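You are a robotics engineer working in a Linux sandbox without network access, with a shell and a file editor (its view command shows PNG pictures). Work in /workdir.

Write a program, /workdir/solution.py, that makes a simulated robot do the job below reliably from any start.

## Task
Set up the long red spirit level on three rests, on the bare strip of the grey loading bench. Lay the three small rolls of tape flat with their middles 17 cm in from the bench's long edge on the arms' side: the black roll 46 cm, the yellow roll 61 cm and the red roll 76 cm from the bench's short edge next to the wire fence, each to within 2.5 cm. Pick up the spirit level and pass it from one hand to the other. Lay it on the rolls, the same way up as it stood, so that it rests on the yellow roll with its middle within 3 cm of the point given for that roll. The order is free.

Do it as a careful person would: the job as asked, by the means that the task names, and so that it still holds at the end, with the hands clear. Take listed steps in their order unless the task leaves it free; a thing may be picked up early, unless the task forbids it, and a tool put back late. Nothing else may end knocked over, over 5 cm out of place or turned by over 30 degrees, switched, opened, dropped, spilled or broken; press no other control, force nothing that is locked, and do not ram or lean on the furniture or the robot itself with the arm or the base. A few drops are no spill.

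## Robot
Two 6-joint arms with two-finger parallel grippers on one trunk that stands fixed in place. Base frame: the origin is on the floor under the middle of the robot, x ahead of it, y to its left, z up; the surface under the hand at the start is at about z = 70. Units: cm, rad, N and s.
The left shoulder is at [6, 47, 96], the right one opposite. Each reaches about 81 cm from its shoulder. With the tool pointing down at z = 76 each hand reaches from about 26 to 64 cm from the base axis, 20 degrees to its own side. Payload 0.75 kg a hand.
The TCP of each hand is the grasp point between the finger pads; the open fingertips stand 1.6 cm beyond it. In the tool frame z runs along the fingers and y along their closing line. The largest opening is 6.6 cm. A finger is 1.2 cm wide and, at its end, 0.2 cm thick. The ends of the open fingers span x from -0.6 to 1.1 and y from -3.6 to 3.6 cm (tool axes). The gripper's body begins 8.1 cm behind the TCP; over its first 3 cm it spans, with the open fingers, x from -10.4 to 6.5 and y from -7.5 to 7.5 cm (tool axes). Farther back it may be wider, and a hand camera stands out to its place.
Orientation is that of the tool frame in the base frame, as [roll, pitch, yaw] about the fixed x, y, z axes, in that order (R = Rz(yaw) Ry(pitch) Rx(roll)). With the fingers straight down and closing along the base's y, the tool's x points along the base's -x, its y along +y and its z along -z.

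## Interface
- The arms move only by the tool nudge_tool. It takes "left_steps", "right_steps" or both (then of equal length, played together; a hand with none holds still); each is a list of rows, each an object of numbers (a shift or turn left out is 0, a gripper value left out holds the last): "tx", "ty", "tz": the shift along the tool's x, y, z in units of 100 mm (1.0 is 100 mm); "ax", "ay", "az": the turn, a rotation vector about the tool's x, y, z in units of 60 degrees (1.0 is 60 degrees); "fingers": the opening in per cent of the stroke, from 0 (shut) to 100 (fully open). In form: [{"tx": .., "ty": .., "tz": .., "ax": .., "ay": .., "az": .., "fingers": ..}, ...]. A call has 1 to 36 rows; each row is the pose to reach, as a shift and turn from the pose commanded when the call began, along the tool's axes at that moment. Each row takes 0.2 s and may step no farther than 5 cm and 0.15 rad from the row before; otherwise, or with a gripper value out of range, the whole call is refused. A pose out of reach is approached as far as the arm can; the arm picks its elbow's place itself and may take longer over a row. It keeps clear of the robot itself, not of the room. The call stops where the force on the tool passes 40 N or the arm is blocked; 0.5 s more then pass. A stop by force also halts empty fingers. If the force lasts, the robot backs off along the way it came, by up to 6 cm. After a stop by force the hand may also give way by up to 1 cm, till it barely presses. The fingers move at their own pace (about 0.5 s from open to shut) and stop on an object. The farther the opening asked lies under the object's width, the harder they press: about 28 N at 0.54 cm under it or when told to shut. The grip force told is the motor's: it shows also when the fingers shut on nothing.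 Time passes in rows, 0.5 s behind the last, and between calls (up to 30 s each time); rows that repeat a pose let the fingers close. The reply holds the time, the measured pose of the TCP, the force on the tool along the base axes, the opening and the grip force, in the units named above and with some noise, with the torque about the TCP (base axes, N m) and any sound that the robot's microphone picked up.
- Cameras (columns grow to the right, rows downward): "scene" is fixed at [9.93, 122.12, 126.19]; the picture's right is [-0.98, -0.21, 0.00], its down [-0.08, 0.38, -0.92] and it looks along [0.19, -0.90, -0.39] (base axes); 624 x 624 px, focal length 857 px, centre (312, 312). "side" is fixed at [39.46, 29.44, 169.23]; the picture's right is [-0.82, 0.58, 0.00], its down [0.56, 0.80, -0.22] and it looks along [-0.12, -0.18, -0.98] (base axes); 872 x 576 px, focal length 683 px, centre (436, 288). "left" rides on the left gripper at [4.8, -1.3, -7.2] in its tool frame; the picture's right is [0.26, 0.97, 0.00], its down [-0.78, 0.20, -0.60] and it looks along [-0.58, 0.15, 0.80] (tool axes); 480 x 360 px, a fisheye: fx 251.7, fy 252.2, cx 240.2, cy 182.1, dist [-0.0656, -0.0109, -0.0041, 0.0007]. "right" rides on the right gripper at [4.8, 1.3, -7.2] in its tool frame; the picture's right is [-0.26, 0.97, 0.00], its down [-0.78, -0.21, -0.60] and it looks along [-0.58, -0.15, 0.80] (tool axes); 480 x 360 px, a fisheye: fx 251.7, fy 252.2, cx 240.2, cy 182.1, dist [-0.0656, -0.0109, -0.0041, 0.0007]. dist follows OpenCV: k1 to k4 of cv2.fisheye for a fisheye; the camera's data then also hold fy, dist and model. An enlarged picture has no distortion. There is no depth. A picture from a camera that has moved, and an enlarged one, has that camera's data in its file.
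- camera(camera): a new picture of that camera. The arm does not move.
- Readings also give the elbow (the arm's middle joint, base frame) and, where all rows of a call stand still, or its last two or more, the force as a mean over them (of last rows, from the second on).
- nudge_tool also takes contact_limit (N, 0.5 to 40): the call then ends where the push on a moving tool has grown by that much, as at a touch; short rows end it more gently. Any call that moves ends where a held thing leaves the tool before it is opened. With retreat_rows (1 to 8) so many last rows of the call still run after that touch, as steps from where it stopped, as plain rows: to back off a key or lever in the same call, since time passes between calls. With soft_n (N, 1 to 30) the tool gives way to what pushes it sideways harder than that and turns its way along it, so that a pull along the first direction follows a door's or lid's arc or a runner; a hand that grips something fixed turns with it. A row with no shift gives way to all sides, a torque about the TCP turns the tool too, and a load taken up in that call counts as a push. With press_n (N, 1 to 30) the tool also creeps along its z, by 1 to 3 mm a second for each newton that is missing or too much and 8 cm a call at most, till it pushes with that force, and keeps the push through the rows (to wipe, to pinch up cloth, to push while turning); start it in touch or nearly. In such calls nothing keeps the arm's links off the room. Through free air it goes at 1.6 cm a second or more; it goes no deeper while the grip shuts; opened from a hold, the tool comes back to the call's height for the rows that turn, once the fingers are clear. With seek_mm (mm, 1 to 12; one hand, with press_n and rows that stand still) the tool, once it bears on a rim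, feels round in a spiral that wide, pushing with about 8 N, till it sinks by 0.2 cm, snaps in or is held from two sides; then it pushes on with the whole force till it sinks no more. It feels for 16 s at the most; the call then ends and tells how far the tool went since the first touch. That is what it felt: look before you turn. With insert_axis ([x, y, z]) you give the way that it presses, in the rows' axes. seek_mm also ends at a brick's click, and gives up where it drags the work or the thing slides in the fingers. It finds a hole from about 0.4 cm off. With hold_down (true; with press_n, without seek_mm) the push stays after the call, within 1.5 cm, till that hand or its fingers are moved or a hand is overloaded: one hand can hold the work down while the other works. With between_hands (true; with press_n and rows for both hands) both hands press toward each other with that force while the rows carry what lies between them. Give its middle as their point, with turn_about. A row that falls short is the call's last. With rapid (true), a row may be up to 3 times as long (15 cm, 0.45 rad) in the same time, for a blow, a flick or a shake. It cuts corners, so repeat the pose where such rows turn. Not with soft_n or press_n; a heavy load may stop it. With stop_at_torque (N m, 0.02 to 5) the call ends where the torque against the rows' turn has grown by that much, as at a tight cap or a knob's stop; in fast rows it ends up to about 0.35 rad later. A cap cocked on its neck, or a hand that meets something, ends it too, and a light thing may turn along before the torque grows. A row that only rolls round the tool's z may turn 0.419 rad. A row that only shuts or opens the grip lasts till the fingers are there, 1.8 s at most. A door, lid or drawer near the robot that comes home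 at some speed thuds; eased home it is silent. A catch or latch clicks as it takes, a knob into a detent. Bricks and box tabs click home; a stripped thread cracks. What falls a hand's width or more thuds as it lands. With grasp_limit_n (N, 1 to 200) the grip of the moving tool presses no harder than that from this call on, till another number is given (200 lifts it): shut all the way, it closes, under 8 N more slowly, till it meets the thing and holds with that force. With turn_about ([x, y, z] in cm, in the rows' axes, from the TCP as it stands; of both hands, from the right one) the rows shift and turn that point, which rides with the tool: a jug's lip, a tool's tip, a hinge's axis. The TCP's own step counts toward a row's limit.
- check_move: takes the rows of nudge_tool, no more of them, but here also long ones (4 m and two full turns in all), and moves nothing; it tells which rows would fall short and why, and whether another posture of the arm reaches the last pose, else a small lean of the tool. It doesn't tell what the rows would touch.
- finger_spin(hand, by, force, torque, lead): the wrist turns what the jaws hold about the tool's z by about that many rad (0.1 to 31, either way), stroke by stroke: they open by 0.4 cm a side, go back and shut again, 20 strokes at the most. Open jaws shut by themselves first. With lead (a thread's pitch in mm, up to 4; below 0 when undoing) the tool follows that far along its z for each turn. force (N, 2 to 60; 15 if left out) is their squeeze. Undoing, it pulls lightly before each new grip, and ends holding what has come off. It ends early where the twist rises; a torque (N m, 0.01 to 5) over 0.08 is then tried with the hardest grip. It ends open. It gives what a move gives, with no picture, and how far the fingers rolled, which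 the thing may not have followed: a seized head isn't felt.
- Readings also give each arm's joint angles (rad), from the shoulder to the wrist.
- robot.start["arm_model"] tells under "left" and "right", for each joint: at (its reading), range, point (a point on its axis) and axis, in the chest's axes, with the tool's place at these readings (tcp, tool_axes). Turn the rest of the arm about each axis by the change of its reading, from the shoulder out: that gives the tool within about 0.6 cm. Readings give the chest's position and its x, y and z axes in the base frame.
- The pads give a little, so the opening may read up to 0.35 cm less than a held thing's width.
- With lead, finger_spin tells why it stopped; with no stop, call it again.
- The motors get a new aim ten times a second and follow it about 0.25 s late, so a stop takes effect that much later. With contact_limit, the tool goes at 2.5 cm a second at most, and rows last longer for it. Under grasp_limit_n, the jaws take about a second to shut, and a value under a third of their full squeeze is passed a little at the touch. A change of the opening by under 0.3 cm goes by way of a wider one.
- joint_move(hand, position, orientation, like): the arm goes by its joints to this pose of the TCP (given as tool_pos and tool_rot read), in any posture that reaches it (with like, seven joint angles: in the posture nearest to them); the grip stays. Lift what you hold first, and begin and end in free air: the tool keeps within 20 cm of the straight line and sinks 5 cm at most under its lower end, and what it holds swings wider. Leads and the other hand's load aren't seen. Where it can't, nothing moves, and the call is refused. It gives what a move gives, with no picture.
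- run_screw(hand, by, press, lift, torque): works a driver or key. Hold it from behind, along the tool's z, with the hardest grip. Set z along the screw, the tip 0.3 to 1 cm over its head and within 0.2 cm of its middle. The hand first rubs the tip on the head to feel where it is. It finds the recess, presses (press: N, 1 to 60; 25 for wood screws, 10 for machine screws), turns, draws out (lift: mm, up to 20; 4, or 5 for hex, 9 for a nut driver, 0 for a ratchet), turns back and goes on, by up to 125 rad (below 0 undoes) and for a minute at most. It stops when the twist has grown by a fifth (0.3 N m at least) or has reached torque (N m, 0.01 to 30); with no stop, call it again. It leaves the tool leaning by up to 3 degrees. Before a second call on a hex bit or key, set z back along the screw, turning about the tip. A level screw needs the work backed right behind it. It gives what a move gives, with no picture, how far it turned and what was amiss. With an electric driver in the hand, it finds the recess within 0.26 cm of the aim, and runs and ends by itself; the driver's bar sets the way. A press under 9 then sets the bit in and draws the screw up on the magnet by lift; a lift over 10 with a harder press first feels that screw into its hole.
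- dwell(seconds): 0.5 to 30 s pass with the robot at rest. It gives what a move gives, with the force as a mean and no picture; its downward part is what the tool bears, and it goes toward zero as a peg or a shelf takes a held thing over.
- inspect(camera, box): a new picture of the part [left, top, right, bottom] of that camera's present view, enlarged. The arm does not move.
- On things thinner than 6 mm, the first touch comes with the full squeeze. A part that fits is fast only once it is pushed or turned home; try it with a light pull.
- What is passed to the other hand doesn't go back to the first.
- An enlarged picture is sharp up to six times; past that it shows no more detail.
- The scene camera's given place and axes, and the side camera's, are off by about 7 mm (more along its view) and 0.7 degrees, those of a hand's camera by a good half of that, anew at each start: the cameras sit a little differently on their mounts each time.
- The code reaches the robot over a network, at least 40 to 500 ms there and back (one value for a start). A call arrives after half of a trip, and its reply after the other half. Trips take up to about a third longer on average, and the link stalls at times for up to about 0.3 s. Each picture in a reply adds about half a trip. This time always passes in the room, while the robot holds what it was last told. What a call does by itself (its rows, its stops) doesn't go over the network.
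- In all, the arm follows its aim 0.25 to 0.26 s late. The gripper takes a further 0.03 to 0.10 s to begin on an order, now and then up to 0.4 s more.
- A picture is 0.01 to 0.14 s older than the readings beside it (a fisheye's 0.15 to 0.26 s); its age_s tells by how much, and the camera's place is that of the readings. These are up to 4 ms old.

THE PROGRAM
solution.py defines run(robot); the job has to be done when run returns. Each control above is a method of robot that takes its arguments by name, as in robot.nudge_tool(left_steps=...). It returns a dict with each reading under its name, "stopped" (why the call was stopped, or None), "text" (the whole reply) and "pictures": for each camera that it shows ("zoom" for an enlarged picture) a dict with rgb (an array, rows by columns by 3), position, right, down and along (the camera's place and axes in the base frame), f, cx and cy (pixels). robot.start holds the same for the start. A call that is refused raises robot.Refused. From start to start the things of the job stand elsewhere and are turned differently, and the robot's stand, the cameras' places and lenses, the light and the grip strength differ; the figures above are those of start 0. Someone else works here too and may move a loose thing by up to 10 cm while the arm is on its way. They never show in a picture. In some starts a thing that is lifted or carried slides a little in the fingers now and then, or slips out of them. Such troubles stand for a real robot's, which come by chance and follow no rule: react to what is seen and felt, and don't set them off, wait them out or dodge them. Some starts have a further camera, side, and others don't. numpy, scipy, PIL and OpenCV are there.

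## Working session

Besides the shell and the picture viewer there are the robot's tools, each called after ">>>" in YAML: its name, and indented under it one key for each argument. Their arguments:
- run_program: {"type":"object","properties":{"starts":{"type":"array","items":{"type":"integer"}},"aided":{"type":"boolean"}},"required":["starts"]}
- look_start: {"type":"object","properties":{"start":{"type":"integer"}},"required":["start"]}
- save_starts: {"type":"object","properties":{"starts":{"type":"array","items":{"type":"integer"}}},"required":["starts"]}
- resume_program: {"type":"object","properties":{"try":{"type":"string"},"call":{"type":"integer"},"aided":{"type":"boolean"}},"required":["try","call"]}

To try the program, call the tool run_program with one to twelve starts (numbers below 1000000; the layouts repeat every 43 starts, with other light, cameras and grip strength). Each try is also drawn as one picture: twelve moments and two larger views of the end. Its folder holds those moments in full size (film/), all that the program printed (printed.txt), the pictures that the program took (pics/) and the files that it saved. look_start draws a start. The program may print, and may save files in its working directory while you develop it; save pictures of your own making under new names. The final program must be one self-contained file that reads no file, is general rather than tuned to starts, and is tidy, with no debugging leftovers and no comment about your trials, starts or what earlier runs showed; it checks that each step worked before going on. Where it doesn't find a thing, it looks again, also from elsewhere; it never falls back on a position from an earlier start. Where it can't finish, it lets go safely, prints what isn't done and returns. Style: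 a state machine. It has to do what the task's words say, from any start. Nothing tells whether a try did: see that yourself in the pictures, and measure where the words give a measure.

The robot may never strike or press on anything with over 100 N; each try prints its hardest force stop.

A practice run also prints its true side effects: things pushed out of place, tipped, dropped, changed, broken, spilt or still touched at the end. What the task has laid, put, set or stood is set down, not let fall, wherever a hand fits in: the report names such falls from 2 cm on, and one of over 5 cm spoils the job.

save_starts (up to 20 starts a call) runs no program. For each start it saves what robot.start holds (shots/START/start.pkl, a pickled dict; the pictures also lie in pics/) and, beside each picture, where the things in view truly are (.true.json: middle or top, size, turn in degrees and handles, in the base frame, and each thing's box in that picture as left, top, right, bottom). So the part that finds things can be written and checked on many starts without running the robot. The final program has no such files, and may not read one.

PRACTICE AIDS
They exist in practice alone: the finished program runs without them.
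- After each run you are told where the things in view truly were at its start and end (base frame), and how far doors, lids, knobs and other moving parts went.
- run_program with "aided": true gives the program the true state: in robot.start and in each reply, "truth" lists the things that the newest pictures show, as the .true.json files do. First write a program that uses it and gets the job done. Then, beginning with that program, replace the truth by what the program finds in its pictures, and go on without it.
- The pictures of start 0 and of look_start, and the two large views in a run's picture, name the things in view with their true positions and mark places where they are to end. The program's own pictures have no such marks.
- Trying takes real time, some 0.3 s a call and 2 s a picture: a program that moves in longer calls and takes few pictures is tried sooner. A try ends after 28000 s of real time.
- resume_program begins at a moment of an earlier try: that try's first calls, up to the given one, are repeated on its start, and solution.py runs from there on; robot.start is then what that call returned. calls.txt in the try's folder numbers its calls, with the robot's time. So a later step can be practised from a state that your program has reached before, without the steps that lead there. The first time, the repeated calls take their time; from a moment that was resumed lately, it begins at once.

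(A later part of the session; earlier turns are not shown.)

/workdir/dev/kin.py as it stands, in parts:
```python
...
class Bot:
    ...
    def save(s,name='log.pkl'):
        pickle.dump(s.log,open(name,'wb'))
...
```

>>> run_program:
  starts: [21525,23117,24684,26279,27885,29466,31059,32679,34228,35847,37434,39009]

```text
start 21525: the program ran to its end; ended at 324 s after 189 calls; force stops 0; side effects: none; picture: runs/027_start21525/film.png
truly, at the start (base frame, cm): insulating tape middle [59.5, 26.5, 70.9], turned 19.0 degrees; loading bench bare strip top [49.5, 5.0, 70.0], turned 90.0 degrees; insulating tape middle [50.5, -15.1, 70.9], turned 25.0 degrees; insulating tape middle [54.0, -5.6, 70.9], turned 76.0 degrees; spirit level middle [38.5, 15.0, 72.6], turned 90.0 degrees; battery cell middle [78.2, 23.7, 84.7], turned 90.0 degrees; battery cell middle [78.3, 36.2, 84.7], turned 90.0 degrees; microfibre cloth middle [49.8, 51.8, 70.3], its own corners [[40.5, 61.6, 70.3], [39.9, 43.0, 70.3], [58.5, 42.3, 70.3], [59.1, 60.9, 70.3]], 100% lying open; battery cell middle [78.2, 11.3, 84.7], turned 90.0 degrees
truly, at the end (base frame, cm): insulating tape middle [52.2, 19.7, 70.9], turned 4.0 degrees; loading bench bare strip top [49.5, 5.0, 70.0], turned 90.0 degrees; insulating tape middle [52.4, -9.5, 70.9], turned 45.0 degrees; insulating tape middle [52.3, 4.7, 70.9], turned 73.0 degrees; spirit level middle [51.7, 3.8, 74.5], turned 90.0 degrees; microfibre cloth middle [49.8, 51.8, 70.3], its own corners [[40.5, 61.6, 70.3], [39.9, 43.0, 70.3], [58.5, 42.3, 70.3], [59.1, 60.9, 70.3]], 100% lying open
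PICK: the left hand doesn't hold the thing: its fingers are 0.0 cm apart
CARRY: the left hand doesn't hold the thing: its fingers are 0.0 cm apart
RECOVER: stopped in row 1 (left hand): the held thing left the tool; the commanded pose is now the measured one
Done: the level rests on the three rolls.

start 23117: the program ran to its end; ended at 223 s after 126 calls; force stops 0; side effects: none; picture: runs/027_start23117/film.png
truly, at the start (base frame, cm): insulating tape middle [46.5, 13.0, 70.9], turned -56.0 degrees; loading bench bare strip top [49.5, 0.0, 70.0], turned 90.0 degrees; insulating tape middle [49.6, -22.7, 70.9], turned 135.0 degrees; insulating tape middle [53.7, -6.0, 70.9], turned 21.0 degrees; spirit level middle [39.1, 4.6, 72.6], turned 90.0 degrees; battery cell middle [78.3, -31.1, 84.7], turned 90.0 degrees; battery cell middle [78.3, -18.6, 84.7], turned 90.0 degrees; battery cell middle [78.3, -43.5, 84.7], turned 90.0 degrees; battery cell middle [78.3, -6.2, 84.7], turned 90.0 degrees; battery cell middle [78.2, 18.8, 84.7], turned 90.0 degrees; battery cell middle [78.2, 6.3, 84.7], turned 90.0 degrees; microfibre cloth middle [49.8, 46.8, 70.3], its own corners [[40.5, 56.6, 70.3], [39.9, 38.0, 70.3], [58.5, 37.4, 70.3], [59.1, 55.9, 70.3]], 100% lying open; battery cell middle [78.3, 31.2, 84.7], turned 90.0 degrees
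truly, at the end (base frame, cm): insulating tape middle [52.2, 14.6, 70.9], turned -36.0 degrees; loading bench bare strip top [49.5, 0.0, 70.0], turned 90.0 degrees; insulating tape middle [52.3, -14.7, 70.9], turned 154.0 degrees; insulating tape middle [52.6, 0.4, 70.9], turned 31.0 degrees; spirit level middle [52.3, 0.4, 74.5], turned 91.0 degrees; microfibre cloth middle [49.8, 46.8, 70.3], its own corners [[40.5, 56.6, 70.3], [39.9, 38.0, 70.3], [58.5, 37.4, 70.3], [59.1, 55.9, 70.3]], 100% lying open
Done: the level rests on the three rolls.

start 24684: the program ran to its end; ended at 267 s after 147 calls; force stops 0; side effects: none; picture: runs/027_start24684/film.png
truly, at the start (base frame, cm): insulating tape middle [47.8, 20.8, 70.9], turned -38.0 degrees; loading bench bare strip top [49.5, 0.0, 70.0], turned 90.0 degrees; insulating tape middle [56.4, -32.3, 70.9], turned 12.0 degrees; insulating tape middle [48.2, -2.7, 70.9], turned -48.0 degrees; spirit level middle [36.5, -3.6, 72.6], turned 90.0 degrees; battery cell middle [78.2, 18.7, 84.7], turned 90.0 degrees; battery cell middle [78.2, 6.3, 84.7], turned 90.0 degrees; battery cell middle [78.3, -18.6, 84.7], turned 90.0 degrees; microfibre cloth middle [49.8, 46.8, 70.3], its own corners [[40.5, 56.6, 70.3], [39.9, 38.0, 70.3], [58.5, 37.3, 70.3], [59.1, 55.9, 70.3]], 100% lying open; battery cell middle [78.3, 31.2, 84.7], turned 90.0 degrees; battery cell middle [78.3, -6.2, 84.7], turned 90.0 degrees
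truly, at the end (base frame, cm): insulating tape middle [52.2, 14.4, 70.9], turned -27.0 degrees; loading bench bare strip top [49.5, 0.0, 70.0], turned 90.0 degrees; insulating tape middle [52.4, -14.8, 70.9], turned 42.0 degrees; insulating tape middle [52.2, -0.2, 70.9], turned -59.0 degrees; spirit level middle [52.5, -0.4, 74.5], turned 90.0 degrees; microfibre cloth middle [49.8, 46.8, 70.3], its own corners [[40.5, 56.6, 70.3], [39.9, 38.0, 70.3], [58.5, 37.3, 70.3], [59.1, 55.9, 70.3]], 100% lying open
CARRY: the level has slid down in the right hand
Done: the level rests on the three rolls.

start 26279: the program ran to its end; ended at 242 s after 131 calls; force stops 0; side effects: none; picture: runs/027_start26279/film.png
truly, at the start (base frame, cm): insulating tape middle [50.7, 36.6, 70.9], turned -120.0 degrees; loading bench bare strip top [49.5, 5.0, 70.0], turned 90.0 degrees; insulating tape middle [47.6, -17.6, 70.9], turned -140.0 degrees; insulating tape middle [51.6, 8.0, 70.9], turned -25.0 degrees; spirit level middle [36.7, -8.1, 72.6], turned 90.0 degrees; battery cell middle [78.2, 23.7, 84.7], turned 90.0 degrees; battery cell middle [78.2, 11.3, 84.7], turned 90.0 degrees; battery cell middle [78.3, 36.2, 84.7], turned 90.0 degrees; microfibre cloth middle [49.8, 51.8, 70.3], its own corners [[40.5, 61.6, 70.3], [39.9, 43.0, 70.3], [58.5, 42.3, 70.3], [59.1, 60.9, 70.3]], 100% lying open
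truly, at the end (base frame, cm): insulating tape middle [52.2, 19.7, 70.9], turned -141.0 degrees; loading bench bare strip top [49.5, 5.0, 70.0], turned 90.0 degrees; insulating tape middle [52.5, -10.1, 70.9], turned -125.0 degrees; insulating tape middle [52.1, 4.7, 70.9], turned -25.0 degrees; spirit level middle [52.9, 4.3, 74.5], turned 91.0 degrees; microfibre cloth middle [49.8, 51.8, 70.3], its own corners [[40.5, 61.6, 70.3], [39.9, 43.0, 70.3], [58.5, 42.3, 70.3], [59.1, 60.9, 70.3]], 100% lying open
Done: the level rests on the three rolls.

start 27885: the program ran to its end; ended at 400 s after 198 calls; force stops 0; side effects: none; picture: runs/027_start27885/film.png
truly, at the start (base frame, cm): insulating tape middle [56.1, 37.0, 70.9], turned -91.0 degrees; loading bench bare strip top [49.5, 5.0, 70.0], turned 90.0 degrees; insulating tape middle [48.9, -19.8, 70.9], turned -92.0 degrees; insulating tape middle [45.3, -8.5, 70.9], turned -111.0 degrees; spirit level middle [38.7, 0.7, 72.6], turned 90.0 degrees; battery cell middle [78.3, -13.6, 84.7], turned 90.0 degrees; battery cell middle [78.2, 23.7, 84.7], turned 90.0 degrees; battery cell middle [78.2, 11.3, 84.7], turned 90.0 degrees; battery cell middle [78.3, -26.2, 84.7], turned 90.0 degrees; battery cell middle [78.3, -1.2, 84.7], turned 90.0 degrees; microfibre cloth middle [49.8, 51.8, 70.3], its own corners [[40.5, 61.6, 70.3], [39.9, 43.0, 70.3], [58.5, 42.3, 70.3], [59.1, 60.9, 70.3]], 100% lying open; battery cell middle [78.3, 36.2, 84.7], turned 90.0 degrees
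truly, at the end (base frame, cm): insulating tape middle [52.6, 19.9, 70.9], turned -93.0 degrees; loading bench bare strip top [49.5, 5.0, 70.0], turned 90.0 degrees; insulating tape middle [52.4, -9.8, 70.9], turned -100.0 degrees; insulating tape middle [45.3, -8.5, 70.9], turned -111.0 degrees; spirit level middle [38.7, 0.7, 72.6], turned 90.0 degrees; microfibre cloth middle [49.8, 51.8, 70.3], its own corners [[40.5, 61.6, 70.3], [39.9, 43.0, 70.3], [58.5, 42.3, 70.3], [59.1, 60.9, 70.3]], 100% lying open
Not done: the yellow roll is not in its place; the level is not in its place; the level has not been passed

start 29466: the program ran to its end; ended at 234 s after 129 calls; force stops 0; side effects: none; picture: runs/027_start29466/film.png
truly, at the start (base frame, cm): insulating tape middle [36.3, 28.6, 70.9], turned -78.0 degrees; loading bench bare strip top [44.5, 0.0, 70.0], turned 90.0 degrees; insulating tape middle [49.0, -25.4, 70.9], turned 135.0 degrees; insulating tape middle [48.7, 3.8, 70.9], turned -177.0 degrees; spirit level middle [34.0, -6.2, 72.6], turned 90.0 degrees; battery cell middle [73.2, 18.8, 84.7], turned 90.0 degrees; battery cell middle [73.3, -18.6, 84.7], turned 90.0 degrees; battery cell middle [73.3, -6.2, 84.7], turned 90.0 degrees; battery cell middle [73.2, 6.3, 84.7], turned 90.0 degrees; battery cell middle [73.3, 31.2, 84.7], turned 90.0 degrees; microfibre cloth middle [44.8, 46.8, 70.3], its own corners [[35.5, 56.6, 70.3], [34.9, 38.0, 70.3], [53.5, 37.4, 70.3], [54.1, 55.9, 70.3]], 100% lying open; battery cell middle [73.3, -31.1, 84.7], turned 90.0 degrees; battery cell middle [73.3, 43.6, 84.7], turned 90.0 degrees
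truly, at the end (base frame, cm): insulating tape middle [47.3, 14.7, 70.9], turned -86.0 degrees; loading bench bare strip top [44.5, 0.0, 70.0], turned 90.0 degrees; insulating tape middle [47.4, -14.6, 70.9], turned 152.0 degrees; insulating tape middle [47.3, -0.4, 70.9], turned -175.0 degrees; spirit level middle [47.6, -0.3, 74.5], turned 90.0 degrees; microfibre cloth middle [44.8, 46.8, 70.3], its own corners [[35.5, 56.6, 70.3], [34.9, 38.0, 70.3], [53.5, 37.4, 70.3], [54.1, 55.9, 70.3]], 100% lying open; battery cell middle [73.3, 43.6, 84.7], turned 90.0 degrees; battery cell middle [73.3, -43.5, 84.7], turned 90.0 degrees; battery cell middle [73.3, 31.2, 84.7], turned 90.0 degrees
Done: the level rests on the three rolls.

start 31059: the program ran to its end; ended at 266 s after 139 calls; force stops 0; side effects: none; picture: runs/027_start31059/film.png
truly, at the start (base frame, cm): insulating tape middle [43.3, 25.0, 70.9], turned 1.0 degrees; loading bench bare strip top [44.5, 5.0, 70.0], turned 90.0 degrees; insulating tape middle [50.6, -27.7, 70.9], turned 28.0 degrees; insulating tape middle [50.4, -2.1, 70.9], turned 180.0 degrees; spirit level middle [34.7, 6.9, 72.6], turned 90.0 degrees; battery cell middle [73.3, -13.6, 84.7], turned 90.0 degrees; battery cell middle [73.3, -26.1, 84.7], turned 90.0 degrees; battery cell middle [73.3, -1.2, 84.7], turned 90.0 degrees; battery cell middle [73.3, -38.5, 84.7], turned 90.0 degrees; battery cell middle [73.2, 11.3, 84.7], turned 90.0 degrees
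truly, at the end (base frame, cm): insulating tape middle [47.4, 19.8, 70.9], turned 0.0 degrees; loading bench bare strip top [44.5, 5.0, 70.0], turned 90.0 degrees; insulating tape middle [47.5, -9.8, 70.9], turned 53.0 degrees; insulating tape middle [47.4, 4.7, 70.9], turned -175.0 degrees; spirit level middle [47.5, 4.9, 74.5], turned 90.0 degrees; microfibre cloth middle [44.7, 51.8, 70.3], its own corners [[35.5, 61.6, 70.3], [34.9, 43.0, 70.3], [53.5, 42.4, 70.3], [54.1, 60.9, 70.3]], 100% lying open; battery cell middle [73.3, -38.5, 84.7], turned 90.0 degrees
PICK: the right hand doesn't hold the thing: its fingers are 0.0 cm apart
Done: the level rests on the three rolls.

start 32679: the program ran to its end; ended at 260 s after 134 calls; force stops 0; side effects: none; picture: runs/027_start32679/film.png
truly, at the start (base frame, cm): insulating tape middle [52.9, 34.6, 70.9], turned 63.0 degrees; loading bench bare strip top [44.5, 0.0, 70.0], turned 90.0 degrees; insulating tape middle [50.5, -28.3, 70.9], turned 53.0 degrees; insulating tape middle [49.7, -5.8, 70.9], turned 142.0 degrees; spirit level middle [33.1, 3.5, 72.6], turned 90.0 degrees; battery cell middle [73.2, 18.8, 84.7], turned 90.0 degrees; battery cell middle [73.3, 31.2, 84.7], turned 90.0 degrees; microfibre cloth middle [44.8, 46.8, 70.3], its own corners [[35.5, 56.6, 70.3], [34.9, 38.0, 70.3], [53.0, 38.0, 72.2], [54.1, 55.8, 70.3]], 100% lying open; battery cell middle [73.2, 6.3, 84.7], turned 90.0 degrees; battery cell middle [73.3, 43.6, 84.7], turned 90.0 degrees; battery cell middle [73.3, -6.2, 84.7], turned 90.0 degrees; battery cell middle [73.3, -18.6, 84.7], turned 90.0 degrees
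truly, at the end (base frame, cm): insulating tape middle [47.5, 14.5, 70.9], turned 45.0 degrees; loading bench bare strip top [44.5, 0.0, 70.0], turned 90.0 degrees; insulating tape middle [47.2, -14.8, 70.9], turned 71.0 degrees; insulating tape middle [47.6, 0.4, 70.9], turned 154.0 degrees; spirit level middle [47.3, 0.4, 74.5], turned 90.0 degrees; microfibre cloth middle [44.8, 46.8, 70.3], its own corners [[35.5, 56.6, 70.3], [34.9, 38.0, 70.3], [53.5, 37.3, 70.3], [54.1, 55.8, 70.3]], 100% lying open; battery cell middle [73.3, -43.5, 84.7], turned 90.0 degrees; battery cell middle [73.3, 43.6, 84.7], turned 90.0 degrees
Done: the level rests on the three rolls.

start 34228: the program ran to its end; ended at 258 s after 129 calls; force stops 0; side effects: none; picture: runs/027_start34228/film.png
truly, at the start (base frame, cm): insulating tape middle [35.0, 41.7, 70.9], turned -38.0 degrees; loading bench bare strip top [44.5, 5.0, 70.0], turned 90.0 degrees; insulating tape middle [49.1, -17.2, 70.9], turned -33.0 degrees; insulating tape middle [48.7, 3.3, 70.9], turned -11.0 degrees; spirit level middle [39.6, -2.3, 72.6], turned 90.0 degrees; microfibre cloth middle [44.8, 51.8, 70.4], its own corners [[35.5, 61.5, 70.3], [35.7, 43.6, 73.0], [53.5, 42.3, 70.3], [54.1, 60.8, 70.3]], 100% lying open; battery cell middle [73.2, 23.7, 84.7], turned 90.0 degrees; battery cell middle [73.3, -13.6, 84.7], turned 90.0 degrees; battery cell middle [73.3, 36.2, 84.7], turned 90.0 degrees; battery cell middle [73.3, -1.2, 84.7], turned 90.0 degrees; battery cell middle [73.3, -26.2, 84.7], turned 90.0 degrees; battery cell middle [73.2, 11.3, 84.7], turned 90.0 degrees; battery cell middle [73.3, 48.6, 84.7], turned 90.0 degrees; battery cell middle [73.3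, -38.6, 84.7], turned 90.0 degrees
truly, at the end (base frame, cm): insulating tape middle [47.3, 20.2, 70.9], turned -53.0 degrees; loading bench bare strip top [44.5, 5.0, 70.0], turned 90.0 degrees; insulating tape middle [47.3, -9.5, 70.9], turned -39.0 degrees; insulating tape middle [47.5, 5.0, 70.9], turned -12.0 degrees; spirit level middle [47.5, 4.9, 74.5], turned 90.0 degrees; microfibre cloth middle [44.7, 51.7, 70.3], its own corners [[35.5, 61.5, 70.3], [34.9, 43.0, 70.3], [53.5, 42.3, 70.3], [54.1, 60.8, 70.3]], 100% lying open; battery cell middle [73.3, -38.6, 84.7], turned 90.0 degrees
Done: the level rests on the three rolls.

start 35847: the program ran to its end; ended at 271 s after 150 calls; force stops 0; side effects: none; picture: runs/027_start35847/film.png
truly, at the start (base frame, cm): insulating tape middle [50.9, 16.8, 70.9], turned -161.0 degrees; loading bench bare strip top [49.5, -5.0, 70.0], turned 90.0 degrees; insulating tape middle [44.4, -37.7, 70.9], turned -24.0 degrees; insulating tape middle [46.0, -25.8, 70.9], turned -143.0 degrees; spirit level middle [37.1, -2.3, 72.6], turned 90.0 degrees; battery cell middle [78.2, 13.8, 84.7], turned 90.0 degrees; microfibre cloth middle [49.8, 41.8, 70.3], its own corners [[40.5, 51.6, 70.3], [39.9, 33.0, 70.3], [58.5, 32.4, 70.3], [59.1, 50.9, 70.3]], 100% lying open; battery cell middle [78.2, 1.3, 84.7], turned 90.0 degrees; battery cell middle [78.3, 26.2, 84.7], turned 90.0 degrees
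truly, at the end (base frame, cm): insulating tape middle [52.4, 9.3, 70.9], turned -150.0 degrees; loading bench bare strip top [49.5, -5.0, 70.0], turned 90.0 degrees; insulating tape middle [52.1, -19.9, 70.9], turned -6.0 degrees; insulating tape middle [52.0, -4.7, 70.9], turned -162.0 degrees; spirit level middle [52.5, -4.5, 74.5], turned 90.0 degrees; microfibre cloth middle [49.8, 41.8, 70.3], its own corners [[40.5, 51.6, 70.3], [39.9, 33.0, 70.3], [58.5, 32.4, 70.3], [59.1, 50.9, 70.3]], 100% lying open
CARRY: the level has slid down in the left hand
Done: the level rests on the three rolls.

start 37434: the program ran to its end; ended at 276 s after 129 calls; force stops 0; side effects: none; picture: runs/027_start37434/film.png
truly, at the start (base frame, cm): insulating tape middle [34.2, 37.9, 70.9], turned 162.0 degrees; loading bench bare strip top [39.5, 5.0, 70.0], turned 90.0 degrees; insulating tape middle [30.0, -27.3, 70.9], turned 42.0 degrees; insulating tape middle [41.7, -2.5, 70.9], turned 147.0 degrees; spirit level middle [27.2, 11.6, 72.6], turned 90.0 degrees; battery cell middle [68.2, 23.7, 84.7], turned 90.0 degrees; battery cell middle [68.2, 11.3, 84.7], turned 90.0 degrees; battery cell middle [68.3, 36.2, 84.7], turned 90.0 degrees; battery cell middle [68.3, -1.2, 84.7], turned 90.0 degrees; battery cell middle [68.3, 48.6, 84.7], turned 90.0 degrees; microfibre cloth middle [39.8, 51.8, 70.3], its own corners [[30.5, 61.6, 70.3], [29.9, 43.0, 70.3], [48.5, 42.3, 70.3], [49.1, 60.9, 70.3]], 100% lying open; battery cell middle [68.3, -13.6, 84.7], turned 90.0 degrees; battery cell middle [68.3, -26.2, 84.7], turned 90.0 degrees
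truly, at the end (base frame, cm): insulating tape middle [42.4, 19.9, 70.9], turned 144.0 degrees; loading bench bare strip top [39.5, 5.0, 70.0], turned 90.0 degrees; insulating tape middle [42.3, -9.6, 70.9], turned 45.0 degrees; insulating tape middle [42.3, 4.8, 70.9], turned 143.0 degrees; spirit level middle [42.6, 4.7, 74.5], turned 90.0 degrees; microfibre cloth middle [39.8, 51.8, 70.3], its own corners [[30.5, 61.6, 70.3], [29.9, 43.0, 70.3], [48.5, 42.3, 70.3], [49.1, 60.9, 70.3]], 100% lying open; battery cell middle [68.3, -38.6, 84.7], turned 90.0 degrees; battery cell middle [68.3, 36.2, 84.7], turned 90.0 degrees; battery cell middle [68.3, 48.6, 84.7], turned 90.0 degrees; battery cell middle [68.3, -26.2, 84.7], turned 90.0 degrees; battery cell middle [68.2, 23.7, 84.7], turned 90.0 degrees
Done: the level rests on the three rolls.

start 39009: the program ran to its end; ended at 235 s after 132 calls; force stops 0; side effects: none; picture: runs/027_start39009/film.png
truly, at the start (base frame, cm): insulating tape middle [50.3, 23.8, 70.9], turned -179.0 degrees; loading bench bare strip top [39.5, 0.0, 70.0], turned 90.0 degrees; insulating tape middle [49.2, -19.7, 70.9], turned 33.0 degrees; insulating tape middle [44.0, -5.2, 70.9], turned -56.0 degrees; spirit level middle [27.9, -2.4, 72.6], turned 90.0 degrees; battery cell middle [68.3, -18.6, 84.7], turned 90.0 degrees; battery cell middle [68.3, -6.2, 84.7], turned 90.0 degrees; battery cell middle [68.3, -31.2, 84.7], turned 90.0 degrees; battery cell middle [68.2, 6.3, 84.7], turned 90.0 degrees; battery cell middle [68.2, 18.7, 84.7], turned 90.0 degrees; battery cell middle [68.3, 31.2, 84.7], turned 90.0 degrees; battery cell middle [68.3, -43.6, 84.7], turned 90.0 degrees
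truly, at the end (base frame, cm): insulating tape middle [42.1, 15.0, 70.9], turned 175.0 degrees; loading bench bare strip top [39.5, 0.0, 70.0], turned 90.0 degrees; insulating tape middle [42.3, -14.6, 70.9], turned 46.0 degrees; insulating tape middle [42.3, 0.3, 70.9], turned -48.0 degrees; spirit level middle [42.5, -0.1, 74.5], turned 90.0 degrees; microfibre cloth middle [39.8, 46.8, 70.3], its own corners [[30.5, 56.6, 70.3], [29.9, 38.0, 70.3], [48.5, 37.3, 70.3], [49.1, 55.9, 70.3]], 100% lying open; battery cell middle [68.3, 43.6, 84.7], turned 90.0 degrees; battery cell middle [68.3, -43.6, 84.7], turned 90.0 degrees; battery cell middle [68.3, 31.2, 84.7], turned 90.0 degrees; battery cell middle [68.3, -31.2, 84.7], turned 90.0 degrees
Done: the level rests on the three rolls.
```

View /workdir/runs/027_start27885/film.png

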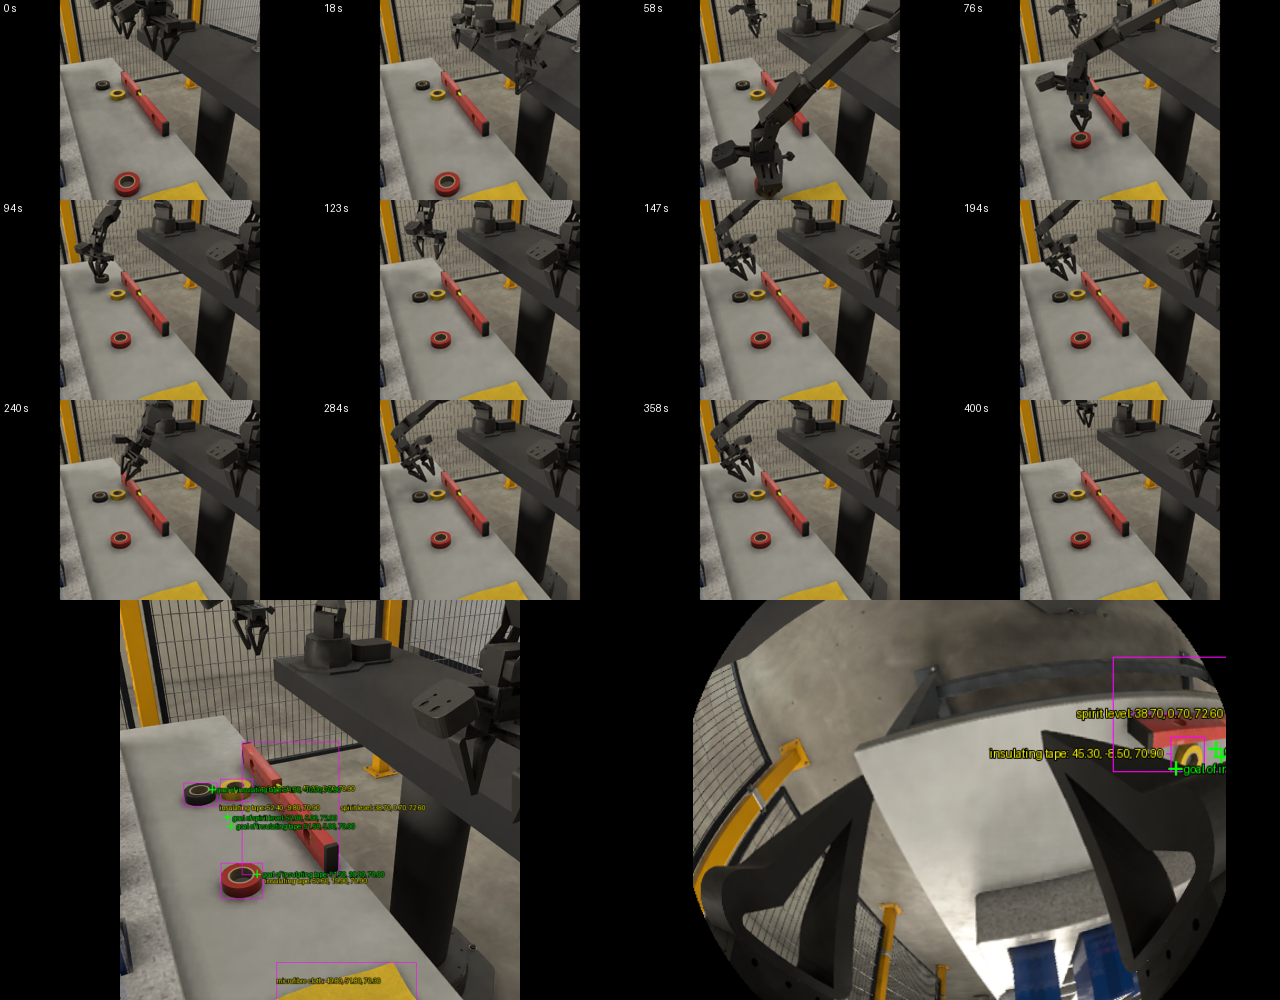

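```bash
cd /workdir && awk '{printf "%s:%s:%s ", $1,$2,substr($4,1,1)}' runs/027_start27885/calls.txt | cut -c 1-2400; echo; ls runs/027_start27885/pics | grep png | tr '\n' ' '; cat dev/pics.py; cat dev/replay.py
```

```text
1:1.8:n 2:2.9:d 3:3.0:c 4:4.2:d 5:4.2:c 6:7.0:n 7:8.1:d 8:8.1:c 9:9.3:d 10:9.4:c 11:12.5:n 12:13.6:d 13:13.7:c 14:14.9:d 15:14.9:c 16:18.1:n 17:19.2:d 18:19.2:c 19:20.4:d 20:20.5:c 21:23.1:n 22:24.2:d 23:24.3:c 24:25.5:d 25:25.6:c 26:28.9:n 27:30.0:d 28:30.1:c 29:31.2:d 30:31.3:c 31:52.9:n 32:54.0:d 33:54.1:c 34:56.5:n 35:58.1:n 36:59.8:n 37:61.6:n 38:64.8:n 39:66.4:n 40:68.2:n 41:69.8:n 42:70.8:n 43:72.4:n 44:74.8:n 45:76.0:n 46:77.1:d 47:77.2:c 48:82.1:n 49:85.5:n 50:86.7:d 51:86.8:c 52:89.2:n 53:90.8:n 54:92.5:n 55:94.5:n 56:97.0:n 57:98.8:n 58:100.6:n 59:101.6:n 60:103.2:n 61:105.6:n 62:106.8:n 63:107.9:d 64:108.0:c 65:115.7:n 66:116.8:d 67:116.9:c 68:118.3:n 69:123.0:n 70:124.0:d 71:124.1:c 72:131.5:n 73:132.6:d 74:132.6:c 75:134.1:n 76:138.7:n 77:139.8:d 78:139.9:c 79:147.1:n 80:148.2:d 81:148.3:c 82:149.7:n 83:154.3:n 84:155.4:d 85:155.5:c 86:162.8:n 87:163.9:d 88:164.0:c 89:165.5:n 90:170.2:n 91:171.2:d 92:171.3:c 93:178.4:n 94:179.5:d 95:179.6:c 96:181.0:n 97:185.7:n 98:186.8:d 99:186.9:c 100:194.1:n 101:195.2:d 102:195.3:c 103:196.7:n 104:201.4:n 105:202.5:d 106:202.6:c 107:210.0:n 108:211.1:d 109:211.2:c 110:212.7:n 111:217.4:n 112:218.5:d 113:218.6:c 114:225.6:n 115:226.7:d 116:226.8:c 117:228.3:n 118:233.0:n 119:234.1:d 120:234.1:c 121:239.6:n 122:240.7:d 123:240.8:c 124:242.3:n 125:245.6:n 126:246.7:d 127:246.8:c 128:254.3:n 129:255.4:d 130:255.6:c 131:257.1:n 132:261.8:n 133:262.9:d 134:262.9:c 135:269.1:n 136:270.1:d 137:270.2:c 138:271.8:n 139:275.1:n 140:276.2:d 141:276.3:c 142:283.6:n 143:284.6:d 144:284.7:c 145:286.2:n 146:291.0:n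 147:292.0:d 148:292.1:c 149:298.0:n 150:299.1:d 151:299.2:c 152:300.8:n 153:304.0:n 154:305.1:d 155:305.2:c 156:312.8:n 157:313.9:d 158:313.9:c 159:315.5:n 160:320.2:n 161:321.2:d 162:321.3:c 163:328.7:n 164:329.7:d 165:329.8:c 166:331.3:n 167:336.0:n 168:337.1:d 169:337.3:c 170:343.4:n 171:344.4:d 172:344.5:c 173:346.1:n 174:349.4:n 175:350.4:d 176:350.5:c 177:358.0:n 178:359.1:d 179:359.2:c 180:360.7:n 181:365.4:n 182:366.5:d 183:366.5:c 184:372.5:n 185:373.6:d 186:373.7:c 187:375.2:n 188:378.5:n 189:379.6:d 190:379.6:c 191:387.2:n 192:388.3:d 193:388.4:c 194:390.0:n 195:394.7:n 196:395.8:d 197:395.9:c 198:399.9:n 

000_left.png 000_right.png 000_scene.png 000_side.png 003_left.png 005_right.png 009_left.png 011_right.png 015_left.png 017_right.png 021_left.png 023_right.png 027_left.png 029_right.png 033_left.png 035_right.png 039_left.png 057_left.png 062_right.png 079_right.png 083_right.png 088_right.png 092_right.png 097_right.png 101_right.png 106_right.png 110_right.png 114_right.png 118_right.png 122_right.png 126_right.png 130_right.png 134_right.png 138_right.png 142_right.png 146_right.png 150_right.png 154_right.png 158_right.png 162_right.png 166_right.png 170_right.png 174_right.png 178_right.png 182_right.png 186_right.png 189_right.png 194_right.png 197_right.png 202_right.png 205_right.png 209_right.png 213_right.png 217_right.png 220_right.png 225_right.png 228_right.png 232_right.png import sys,pickle,cv2,numpy as np
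from PIL import Image
run=sys.argv[1]; log=pickle.load(open(f'runs/{run}/log.pkl','rb')); idx=list(map(int,sys.argv[2:])); T=[]
for i in idx:
    while not log[i][2]['pictures']: i-=1
    for c,p in log[i][2]['pictures'].items():
        im=cv2.resize(cv2.imdecode(p['rgb'],1),(560,420)); cv2.putText(im,f'{i} {c}',(4,16),0,0.6,(255,255,0),1); T.append(im)
while len(T)%3: T.append(0*T[0])
Image.fromarray(np.vstack([np.hstack(T[i:i+3]) for i in range(0,len(T),3)])).save('my/pics.png')
# replays a logged run through the program that made it, and stores every hand picture with its calibrated pose
import sys,pickle,os,cv2,numpy as np
def load(run):
    log=pickle.load(open(f'/workdir/runs/{run}/log.pkl','rb'))
    return log
class Replay:
    class Refused(Exception): pass
    def __init__(s,log): s.log=log; s.i=0; s.start=log[0][2]
    def __getattr__(s,name):
        def call(**k):
            s.i+=1
            if s.i>=len(s.log) or s.log[s.i][0]!=name: raise StopIteration(f'diverged at {s.i}')
            r=dict(s.log[s.i][2]); r['pictures']={c:{**p,'rgb':cv2.imdecode(p['rgb'],1)} for c,p in r['pictures'].items()}
            return r
        return call
if __name__=='__main__':
    g={}; exec(open(sys.argv[1]).read().split('# ---- development wrapper')[0],g)
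    for run in sys.argv[2:]:
        log=load(run); r=Replay(log); job=g['Job'](r); out=[]; sc=job.scene
        shoot=sc.shoot; follow=sc.follow_level
        def sh(arm):
            s=shoot(arm); out.append(dict(i=r.i,arm=arm.name,shot=s,free=np.packbits(s.view.free>0),guess=None,opening=arm.opening,known=sc.level and tuple(sc.level),level_rests=list(sc.level_rests))); return s
        def fo(arm,guess):
            try: return follow(arm,guess)
            finally: out[-1]['guess']=tuple(guess)
        sc.shoot=sh; sc.follow_level=fo
        try: job.run()
        except StopIteration as e: print(e)
        for o in out:
            s=o.pop('shot'); o['pose']=tuple(s.camera()[0]); o['pic']=log[o['i']][2]['pictures'][o['arm']]; o['truth']=log[o['i']][2].get('truth'); o['area']=sc.area(); o['bench']=tuple(sc.bench)
        pickle.dump(out,open(f'/workdir/runs/{run}/views.pkl','wb')); print(run,len(out))
```

```bash
cd /workdir && python3 - <<'EOF'
from PIL import Image
import numpy as np
T=[np.array(Image.open(f'runs/027_start27885/pics/{n}_right.png').convert('RGB').resize((640,480))) for n in('083','088','150','166')]
Image.fromarray(np.vstack([np.hstack(T[:2]),np.hstack(T[2:])])).save('my/pics.png')
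EOF
cat runs/027_start27885/pics/083_right.json | head -c 900; cat src/p2_vision.py | sed -n 1,235p
```

```text
{"position": [52.22, -20.74, 81.43], "right": [-0.8574, -0.4795, 0.1868], "down": [0.0383, 0.3026, 0.9523], "along": [-0.5132, 0.8237, -0.2411], "f": 251.7, "cx": 240.2, "cy": 182.1, "fy": 252.2, "dist": [-0.0656, -0.0109, -0.0041, 0.0007], "model": "fisheye", "age_s": 0.241}
# ---------------------------------------------------------------- pictures

Fit = namedtuple("Fit", "pose support count pixels")
ROLL_SUPPORT = {"black": 0.68, "yellow": 0.62, "red": 0.5}
EDGE_ON = 0.02


def sample(image, pixels):
    pixels = np.asarray(pixels, np.float32)
    grid = pixels if pixels.ndim == 3 else pixels[None]
    values = cv2.remap(image, grid[..., 0], grid[..., 1], cv2.INTER_LINEAR)
    return values if pixels.ndim == 3 else values[0]


def flat_grid(xs, ys, z):
    return np.stack(np.broadcast_arrays(xs[:, None], ys[None, :], z), axis=-1)


class View:
    """A picture, its camera model and the best estimate of where the camera was (pose)."""

    def __init__(self, picture):
        left, _, right = np.linalg.svd(np.column_stack([picture["right"], picture["down"], picture["along"]]))
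        self.read = self.pose = Pose(np.array(picture["position"], float), left @ right)
        self.focal = np.array([picture["f"], picture.get("fy", picture["f"])], float)
        self.centre = np.array([picture["cx"], picture["cy"]], float) - 0.5
        self.fisheye = np.array(picture["dist"], float) if picture.get("model") == "fisheye" else None
        rgb = cv2.GaussianBlur(np.asarray(picture["rgb"], np.float32), (0, 0), 0.7)
        rows, columns = np.indices(rgb.shape[:2])
        self.free = np.zeros(rgb.shape[:2], np.float32)
        self.free[3:-3, 3:-3] = 1.0
        if self.fisheye is not None:
            self.free[np.hypot(columns - self.centre[0], rows - self.centre[1]) > 0.92 * self.focal[0]] = 0.0
        self.tone = rgb / self.bench_colour(rgb)
        red, green, blue = np.moveaxis(self.tone, 2, 0)
        self.pale = self.tone.min(axis=2)
        self.redness = (red - green) / (red + green + 0.1)
        self.yellowness = (np.minimum(red, green) - blue) / (np.minimum(red, green) + blue + 0.1)

    @property
    def plain(self):
        """The searched area without its red and yellow parts."""
        return self.free * (self.redness < 0.1) * (self.yellowness < 0.2)

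    def bench_colour(self, rgb):
        """The colour of the bench, which is the palest large area at its height in front of the robot."""
        pixels = self.project(flat_grid(np.arange(25.0, 60.0), np.arange(-50.0, 50.0), BENCH_TOP)).reshape(-1, 2)
        colours = sample(rgb, pixels)[sample(self.free, pixels) > 0.99]
        if len(colours) < 30:
            colours = rgb[self.free > 0]
        low, high = np.percentile(colours.min(axis=1), [65, 90])
        chosen = colours[(colours.min(axis=1) >= low) & (colours.min(axis=1) <= high)]
        return np.maximum(np.median(chosen, axis=0), 1.0)

    def to_pixels(self, local):
        """Pixels of points given in the camera's own frame."""
        radius = np.maximum(np.hypot(local[..., 0], local[..., 1]), 1e-9)
        angle = np.minimum(np.arctan2(radius, local[..., 2]), 1.45)
        if self.fisheye is None:
            spread = np.tan(angle)
        else:
            spread = angle * np.polyval(np.r_[self.fisheye[::-1], 1.0], angle ** 2)
        return local[..., :2] * (spread / radius)[..., None] * self.focal + self.centre

    def project(self, points):
        return self.to_pixels(within(self.pose, points))

    def rays(self, pixels):
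        """Unit rays of pixels, in the camera's own frame."""
        offset = (pixels - self.centre) / self.focal
        spread = np.linalg.norm(offset, axis=-1)
        angle = np.arctan(spread)
        if self.fisheye is not None:
            for _ in range(12):
                angle = spread / np.polyval(np.r_[self.fisheye[::-1], 1.0], angle ** 2)
        return np.column_stack([unit(offset) * np.sin(angle)[:, None], np.cos(angle)])

    def hide(self, corners, margin):
        """Takes the picture of a convex body out of the area that is searched."""
        points = np.vstack([np.linspace(a, b, 8) for a, b in itertools.combinations(corners, 2)])
        hull = cv2.convexHull(self.project(points).astype(np.int32))
        cv2.fillConvexPoly(self.free, hull, 0.0)
        cv2.polylines(self.free, [hull], True, 0.0, 2 * margin)

    def sees(self, points):
        return sample(self.free, self.project(points)) > 0.99


def straight_edge(start, end, outward, step):
    """Points of an outline, with the direction along it and the one out of the thing."""
    start, end = np.asarray(start, float), np.asarray(end, float)
    count = max(2, round(float(np.linalg.norm(end - start)) / step))
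    points = start + (end - start) * ((np.arange(count) + 0.5) / count)[:, None]
    return np.stack(np.broadcast_arrays(points, unit(end - start), np.asarray(outward, float)))


def match_edges(view, image, outline, reach, least):
    """Looks across an outline for the steepest outward rise. Gives pixels, normals, and masks: seen, matched."""
    points, along, outward = outline
    pixels = view.project(points)
    normals = unit(view.project(points + 0.02 * along) - pixels)[:, ::-1] * [1.0, -1.0]
    normals *= np.sign(np.sum((view.project(points + 0.02 * outward) - pixels) * normals, axis=1))[:, None]
    offsets = np.arange(-reach - 1.5, reach + 1.6, 0.5)
    track = pixels[:, None] + offsets[None, :, None] * normals[:, None]
    profile, free = sample(image, track), sample(view.free, track) > 0.99
    rise = (profile[:, 4:] - profile[:, :-4]) * (free[:, 4:] & free[:, :-4])
    best, index = np.clip(rise.argmax(axis=1), 1, rise.shape[1] - 2), np.arange(len(points))
    before, peak, after = rise[index, best - 1], rise[index, best], rise[index, best + 1]
    offset = offsets[2:-2][best] + 0.25 * (after - before) / np.maximum(2 * peak - before - after, 1e-6)
    middle = len(offsets) // 2
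    seen = free[:, middle - 3:middle + 4].all(axis=1)
    matched = seen & (peak > least) & (np.minimum(before, after) > 0) & (peak >= np.maximum(before, after))
    return pixels + np.where(matched, offset, 0.0)[:, None] * normals, normals, seen, matched


def fit_outline(view, image, outline_of, start, freedom, reaches, least):
    """Moves a thing until its outline lies on the edges in the picture.

    outline_of gives the outline in the thing's frame for an eye in that frame; freedom holds how far it may
    shift along, and turn about, its own axes. Support is the share of the visible outline that found an edge.
    """
    freedom = np.asarray(freedom, float)
    change = np.zeros(6)

    def moved(values):
        return compose(start, Pose((values * freedom)[:3], turn((values * freedom)[3:])))

    for reach in reaches:
        pose = moved(change)
        local = outline_of(within(pose, view.pose.pos))
        outline = place(pose, local[0]), local[1] @ pose.axes.T, local[2] @ pose.axes.T
        pixels, normals, seen, matched = match_edges(view, image, outline, reach, least)
        if matched.sum() < 5:
            return Fit(start, 0.0, 0, pixels[matched])
        points, pixels, normals = local[0][matched], pixels[matched], normals[matched]

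        def misses(values):
            return np.sum((view.project(place(moved(values), points)) - pixels) * normals, axis=1)

        for _ in range(4):
            miss = misses(change)
            slopes = np.column_stack([(misses(change + 1e-3 * step) - miss) / 1e-3 for step in np.eye(6)])
            weighted = slopes / (1 + (miss / max(0.6, reach / 3)) ** 2)[:, None]
            change -= np.linalg.solve(weighted.T @ slopes + np.eye(6), weighted.T @ miss + change)
    close = np.abs(misses(change)) < 1.2
    return Fit(moved(change), close.sum() / seen.sum(), int(close.sum()), pixels[close])


def find_fingers(view, tool, opening):
    """Where the fingertips show the tool to be, as a shift along its own axes; None where they don't show."""
    outline = np.concatenate([straight_edge(finger_points(a, opening, side), finger_points(b, opening, side),
                                            np.multiply(out, [1.0, side, 1.0]), 0.2)[:, 1:-1]
                              for side in (-1, 1) for a, b, out in FINGER_EDGES], axis=1)
    fit = fit_outline(view, view.tone[..., 1].copy(), lambda eye: outline, tool, [0.5, 0.5, 0.5, 0, 0, 0],
                      (24, 14, 7, 3, 2), 0.1)
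    return within(tool, fit.pose.pos) if fit.support > 0.7 else None


def roll_outline(eye):
    angles = np.arange(48) * 2 * math.pi / 48
    outward = np.column_stack([np.cos(angles), np.sin(angles), 0 * angles])
    points = ROLL_RADIUS * outward
    points[outward @ eye < ROLL_RADIUS, 2] = ROLL_HEIGHT
    return np.stack([points, np.cross(UP, outward), outward])


def roll_colour(view, pose):
    """The colour on top of a roll at a pose; None if it is no roll's, or if too little of the top is in view."""
    points = place(pose, roll_outline(np.zeros(3))[0] * [0.82, 0.82, 1.0])
    seen = view.sees(points)
    if seen.mean() < 0.15:
        return None
    redness, yellowness, pale = (np.median(sample(image, view.project(points))[seen])
                                 for image in (view.redness, view.yellowness, view.pale))
    return "red" if redness > 0.17 else "yellow" if yellowness > 0.14 else "black" if pale < 0.75 else None


def ring_mean(values, free, inner, outer, step):
    """The mean of a map over a ring round each of its cells, and the share of that ring which is in view."""
    span = np.arange(-math.ceil(outer / step), math.ceil(outer / step) + 1) * step
    radius = np.hypot(span[:, None], span[None, :])
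    kernel = ((radius >= inner) & (radius <= outer)).astype(np.float32)
    share = cv2.filter2D(free, -1, kernel / kernel.sum(), borderType=cv2.BORDER_CONSTANT)
    total = cv2.filter2D(values * free, -1, kernel / kernel.sum(), borderType=cv2.BORDER_CONSTANT)
    return total / np.maximum(share, 0.05), share


def find_roll(view, colour, area):
    """The roll of a colour, lying flat within (x, x, y, y): a Fit with the middle of its underside, or None."""
    step = 0.2
    xs, ys = np.arange(area[0] - 5, area[1] + 5, step), np.arange(area[2] - 5, area[3] + 5, step)
    pixels = view.project(flat_grid(xs, ys, BENCH_TOP + ROLL_HEIGHT))
    free = (sample(view.free, pixels) > 0.99).astype(np.float32)
    if colour == "black":
        tone = sample(view.tone, pixels)
        tape = ramp(-tone.max(axis=2), -0.75, -0.55) * ramp(-np.ptp(tone, axis=2), -0.2, -0.1)
        core = ramp(tone[..., 0] - tone[..., 2], 0.04, 0.16) * ramp(-sample(view.redness, pixels), -0.25, -0.15)
        unlike = 1 - ring_mean(core, free, ROLL_HOLE, ROLL_HOLE + 0.35, step)[0]
    else:
        tape = (ramp(sample(view.redness, pixels), 0.15, 0.28) if colour == "red" else
                ramp(sample(view.yellowness, pixels), 0.15, 0.3) * ramp(sample(view.tone, pixels)[..., 0], 0.4, 0.7))
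        unlike = ring_mean(tape, free, 0.0, ROLL_HOLE - 0.3, step)[0]
    body, share = ring_mean(tape, free, ROLL_HOLE + 0.55, ROLL_RADIUS - 0.15, step)
    around = ring_mean(tape, free, ROLL_RADIUS + 0.4, ROLL_RADIUS + 1.2, step)[0]
    score = (body - 0.8 * unlike - 0.6 * around) * ramp(share, 0.25, 0.6)
    for _ in range(3):
        row, column = np.unravel_index(score.argmax(), score.shape)
        if score[row, column] < 0.15:
            break
        guess = flat_pose(xs[row], ys[column], BENCH_TOP)
        size = view.focal[0] / np.linalg.norm(guess.pos - view.pose.pos)
        fit = fit_outline(view, view.pale, roll_outline, guess, [1, 1, 1, 0, 0, 0], (max(3.0, 0.7 * size), 3, 2), 0.06)
        if (fit.support > ROLL_SUPPORT[colour] and fit.count >= 16 and np.linalg.norm(fit.pose.pos - guess.pos) < 3.0
                and roll_colour(view, fit.pose) == colour):
            return fit
        score[np.hypot(xs[:, None] - xs[row], ys[None, :] - ys[column]) < 2.0] = 0.0
    return None


def level_outline(eye):
    """The outline of the level's red part; its x runs along it and its z through the vial.

    Both long edges of a face that is seen edge-on belong to the outline.
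    """
    edges, step = [], min(0.8, 0.05 * float(np.linalg.norm(eye)))
    slant = {(axis, sign): (sign * eye[axis] - LEVEL_HALF[axis]) / np.hypot(*eye[1:]) for axis in (1, 2) for sign in (-1, 1)}
    for side, top, end in itertools.product((-1, 1), repeat=3):
        corner, faces = LEVEL_HALF * [0, side, top], (slant[1, side], slant[2, top])
        if min(faces) < EDGE_ON and max(faces) > -EDGE_ON:
            near = LEVEL_NOTCH + 0.5 if top > 0 else 0.0
            edges.append(straight_edge(corner + [end * near, 0, 0], corner + [end * (LEVEL_RED - 0.5), 0, 0],
                                       [0, side, top], step))
    for (axis, sign), end in itertools.product([key for key in slant if slant[key] > 0.15], (-1, 1)):
        middle = np.array([end * LEVEL_RED, 0.0, 0.0]) + sign * LEVEL_HALF[axis] * np.eye(3)[axis]
```

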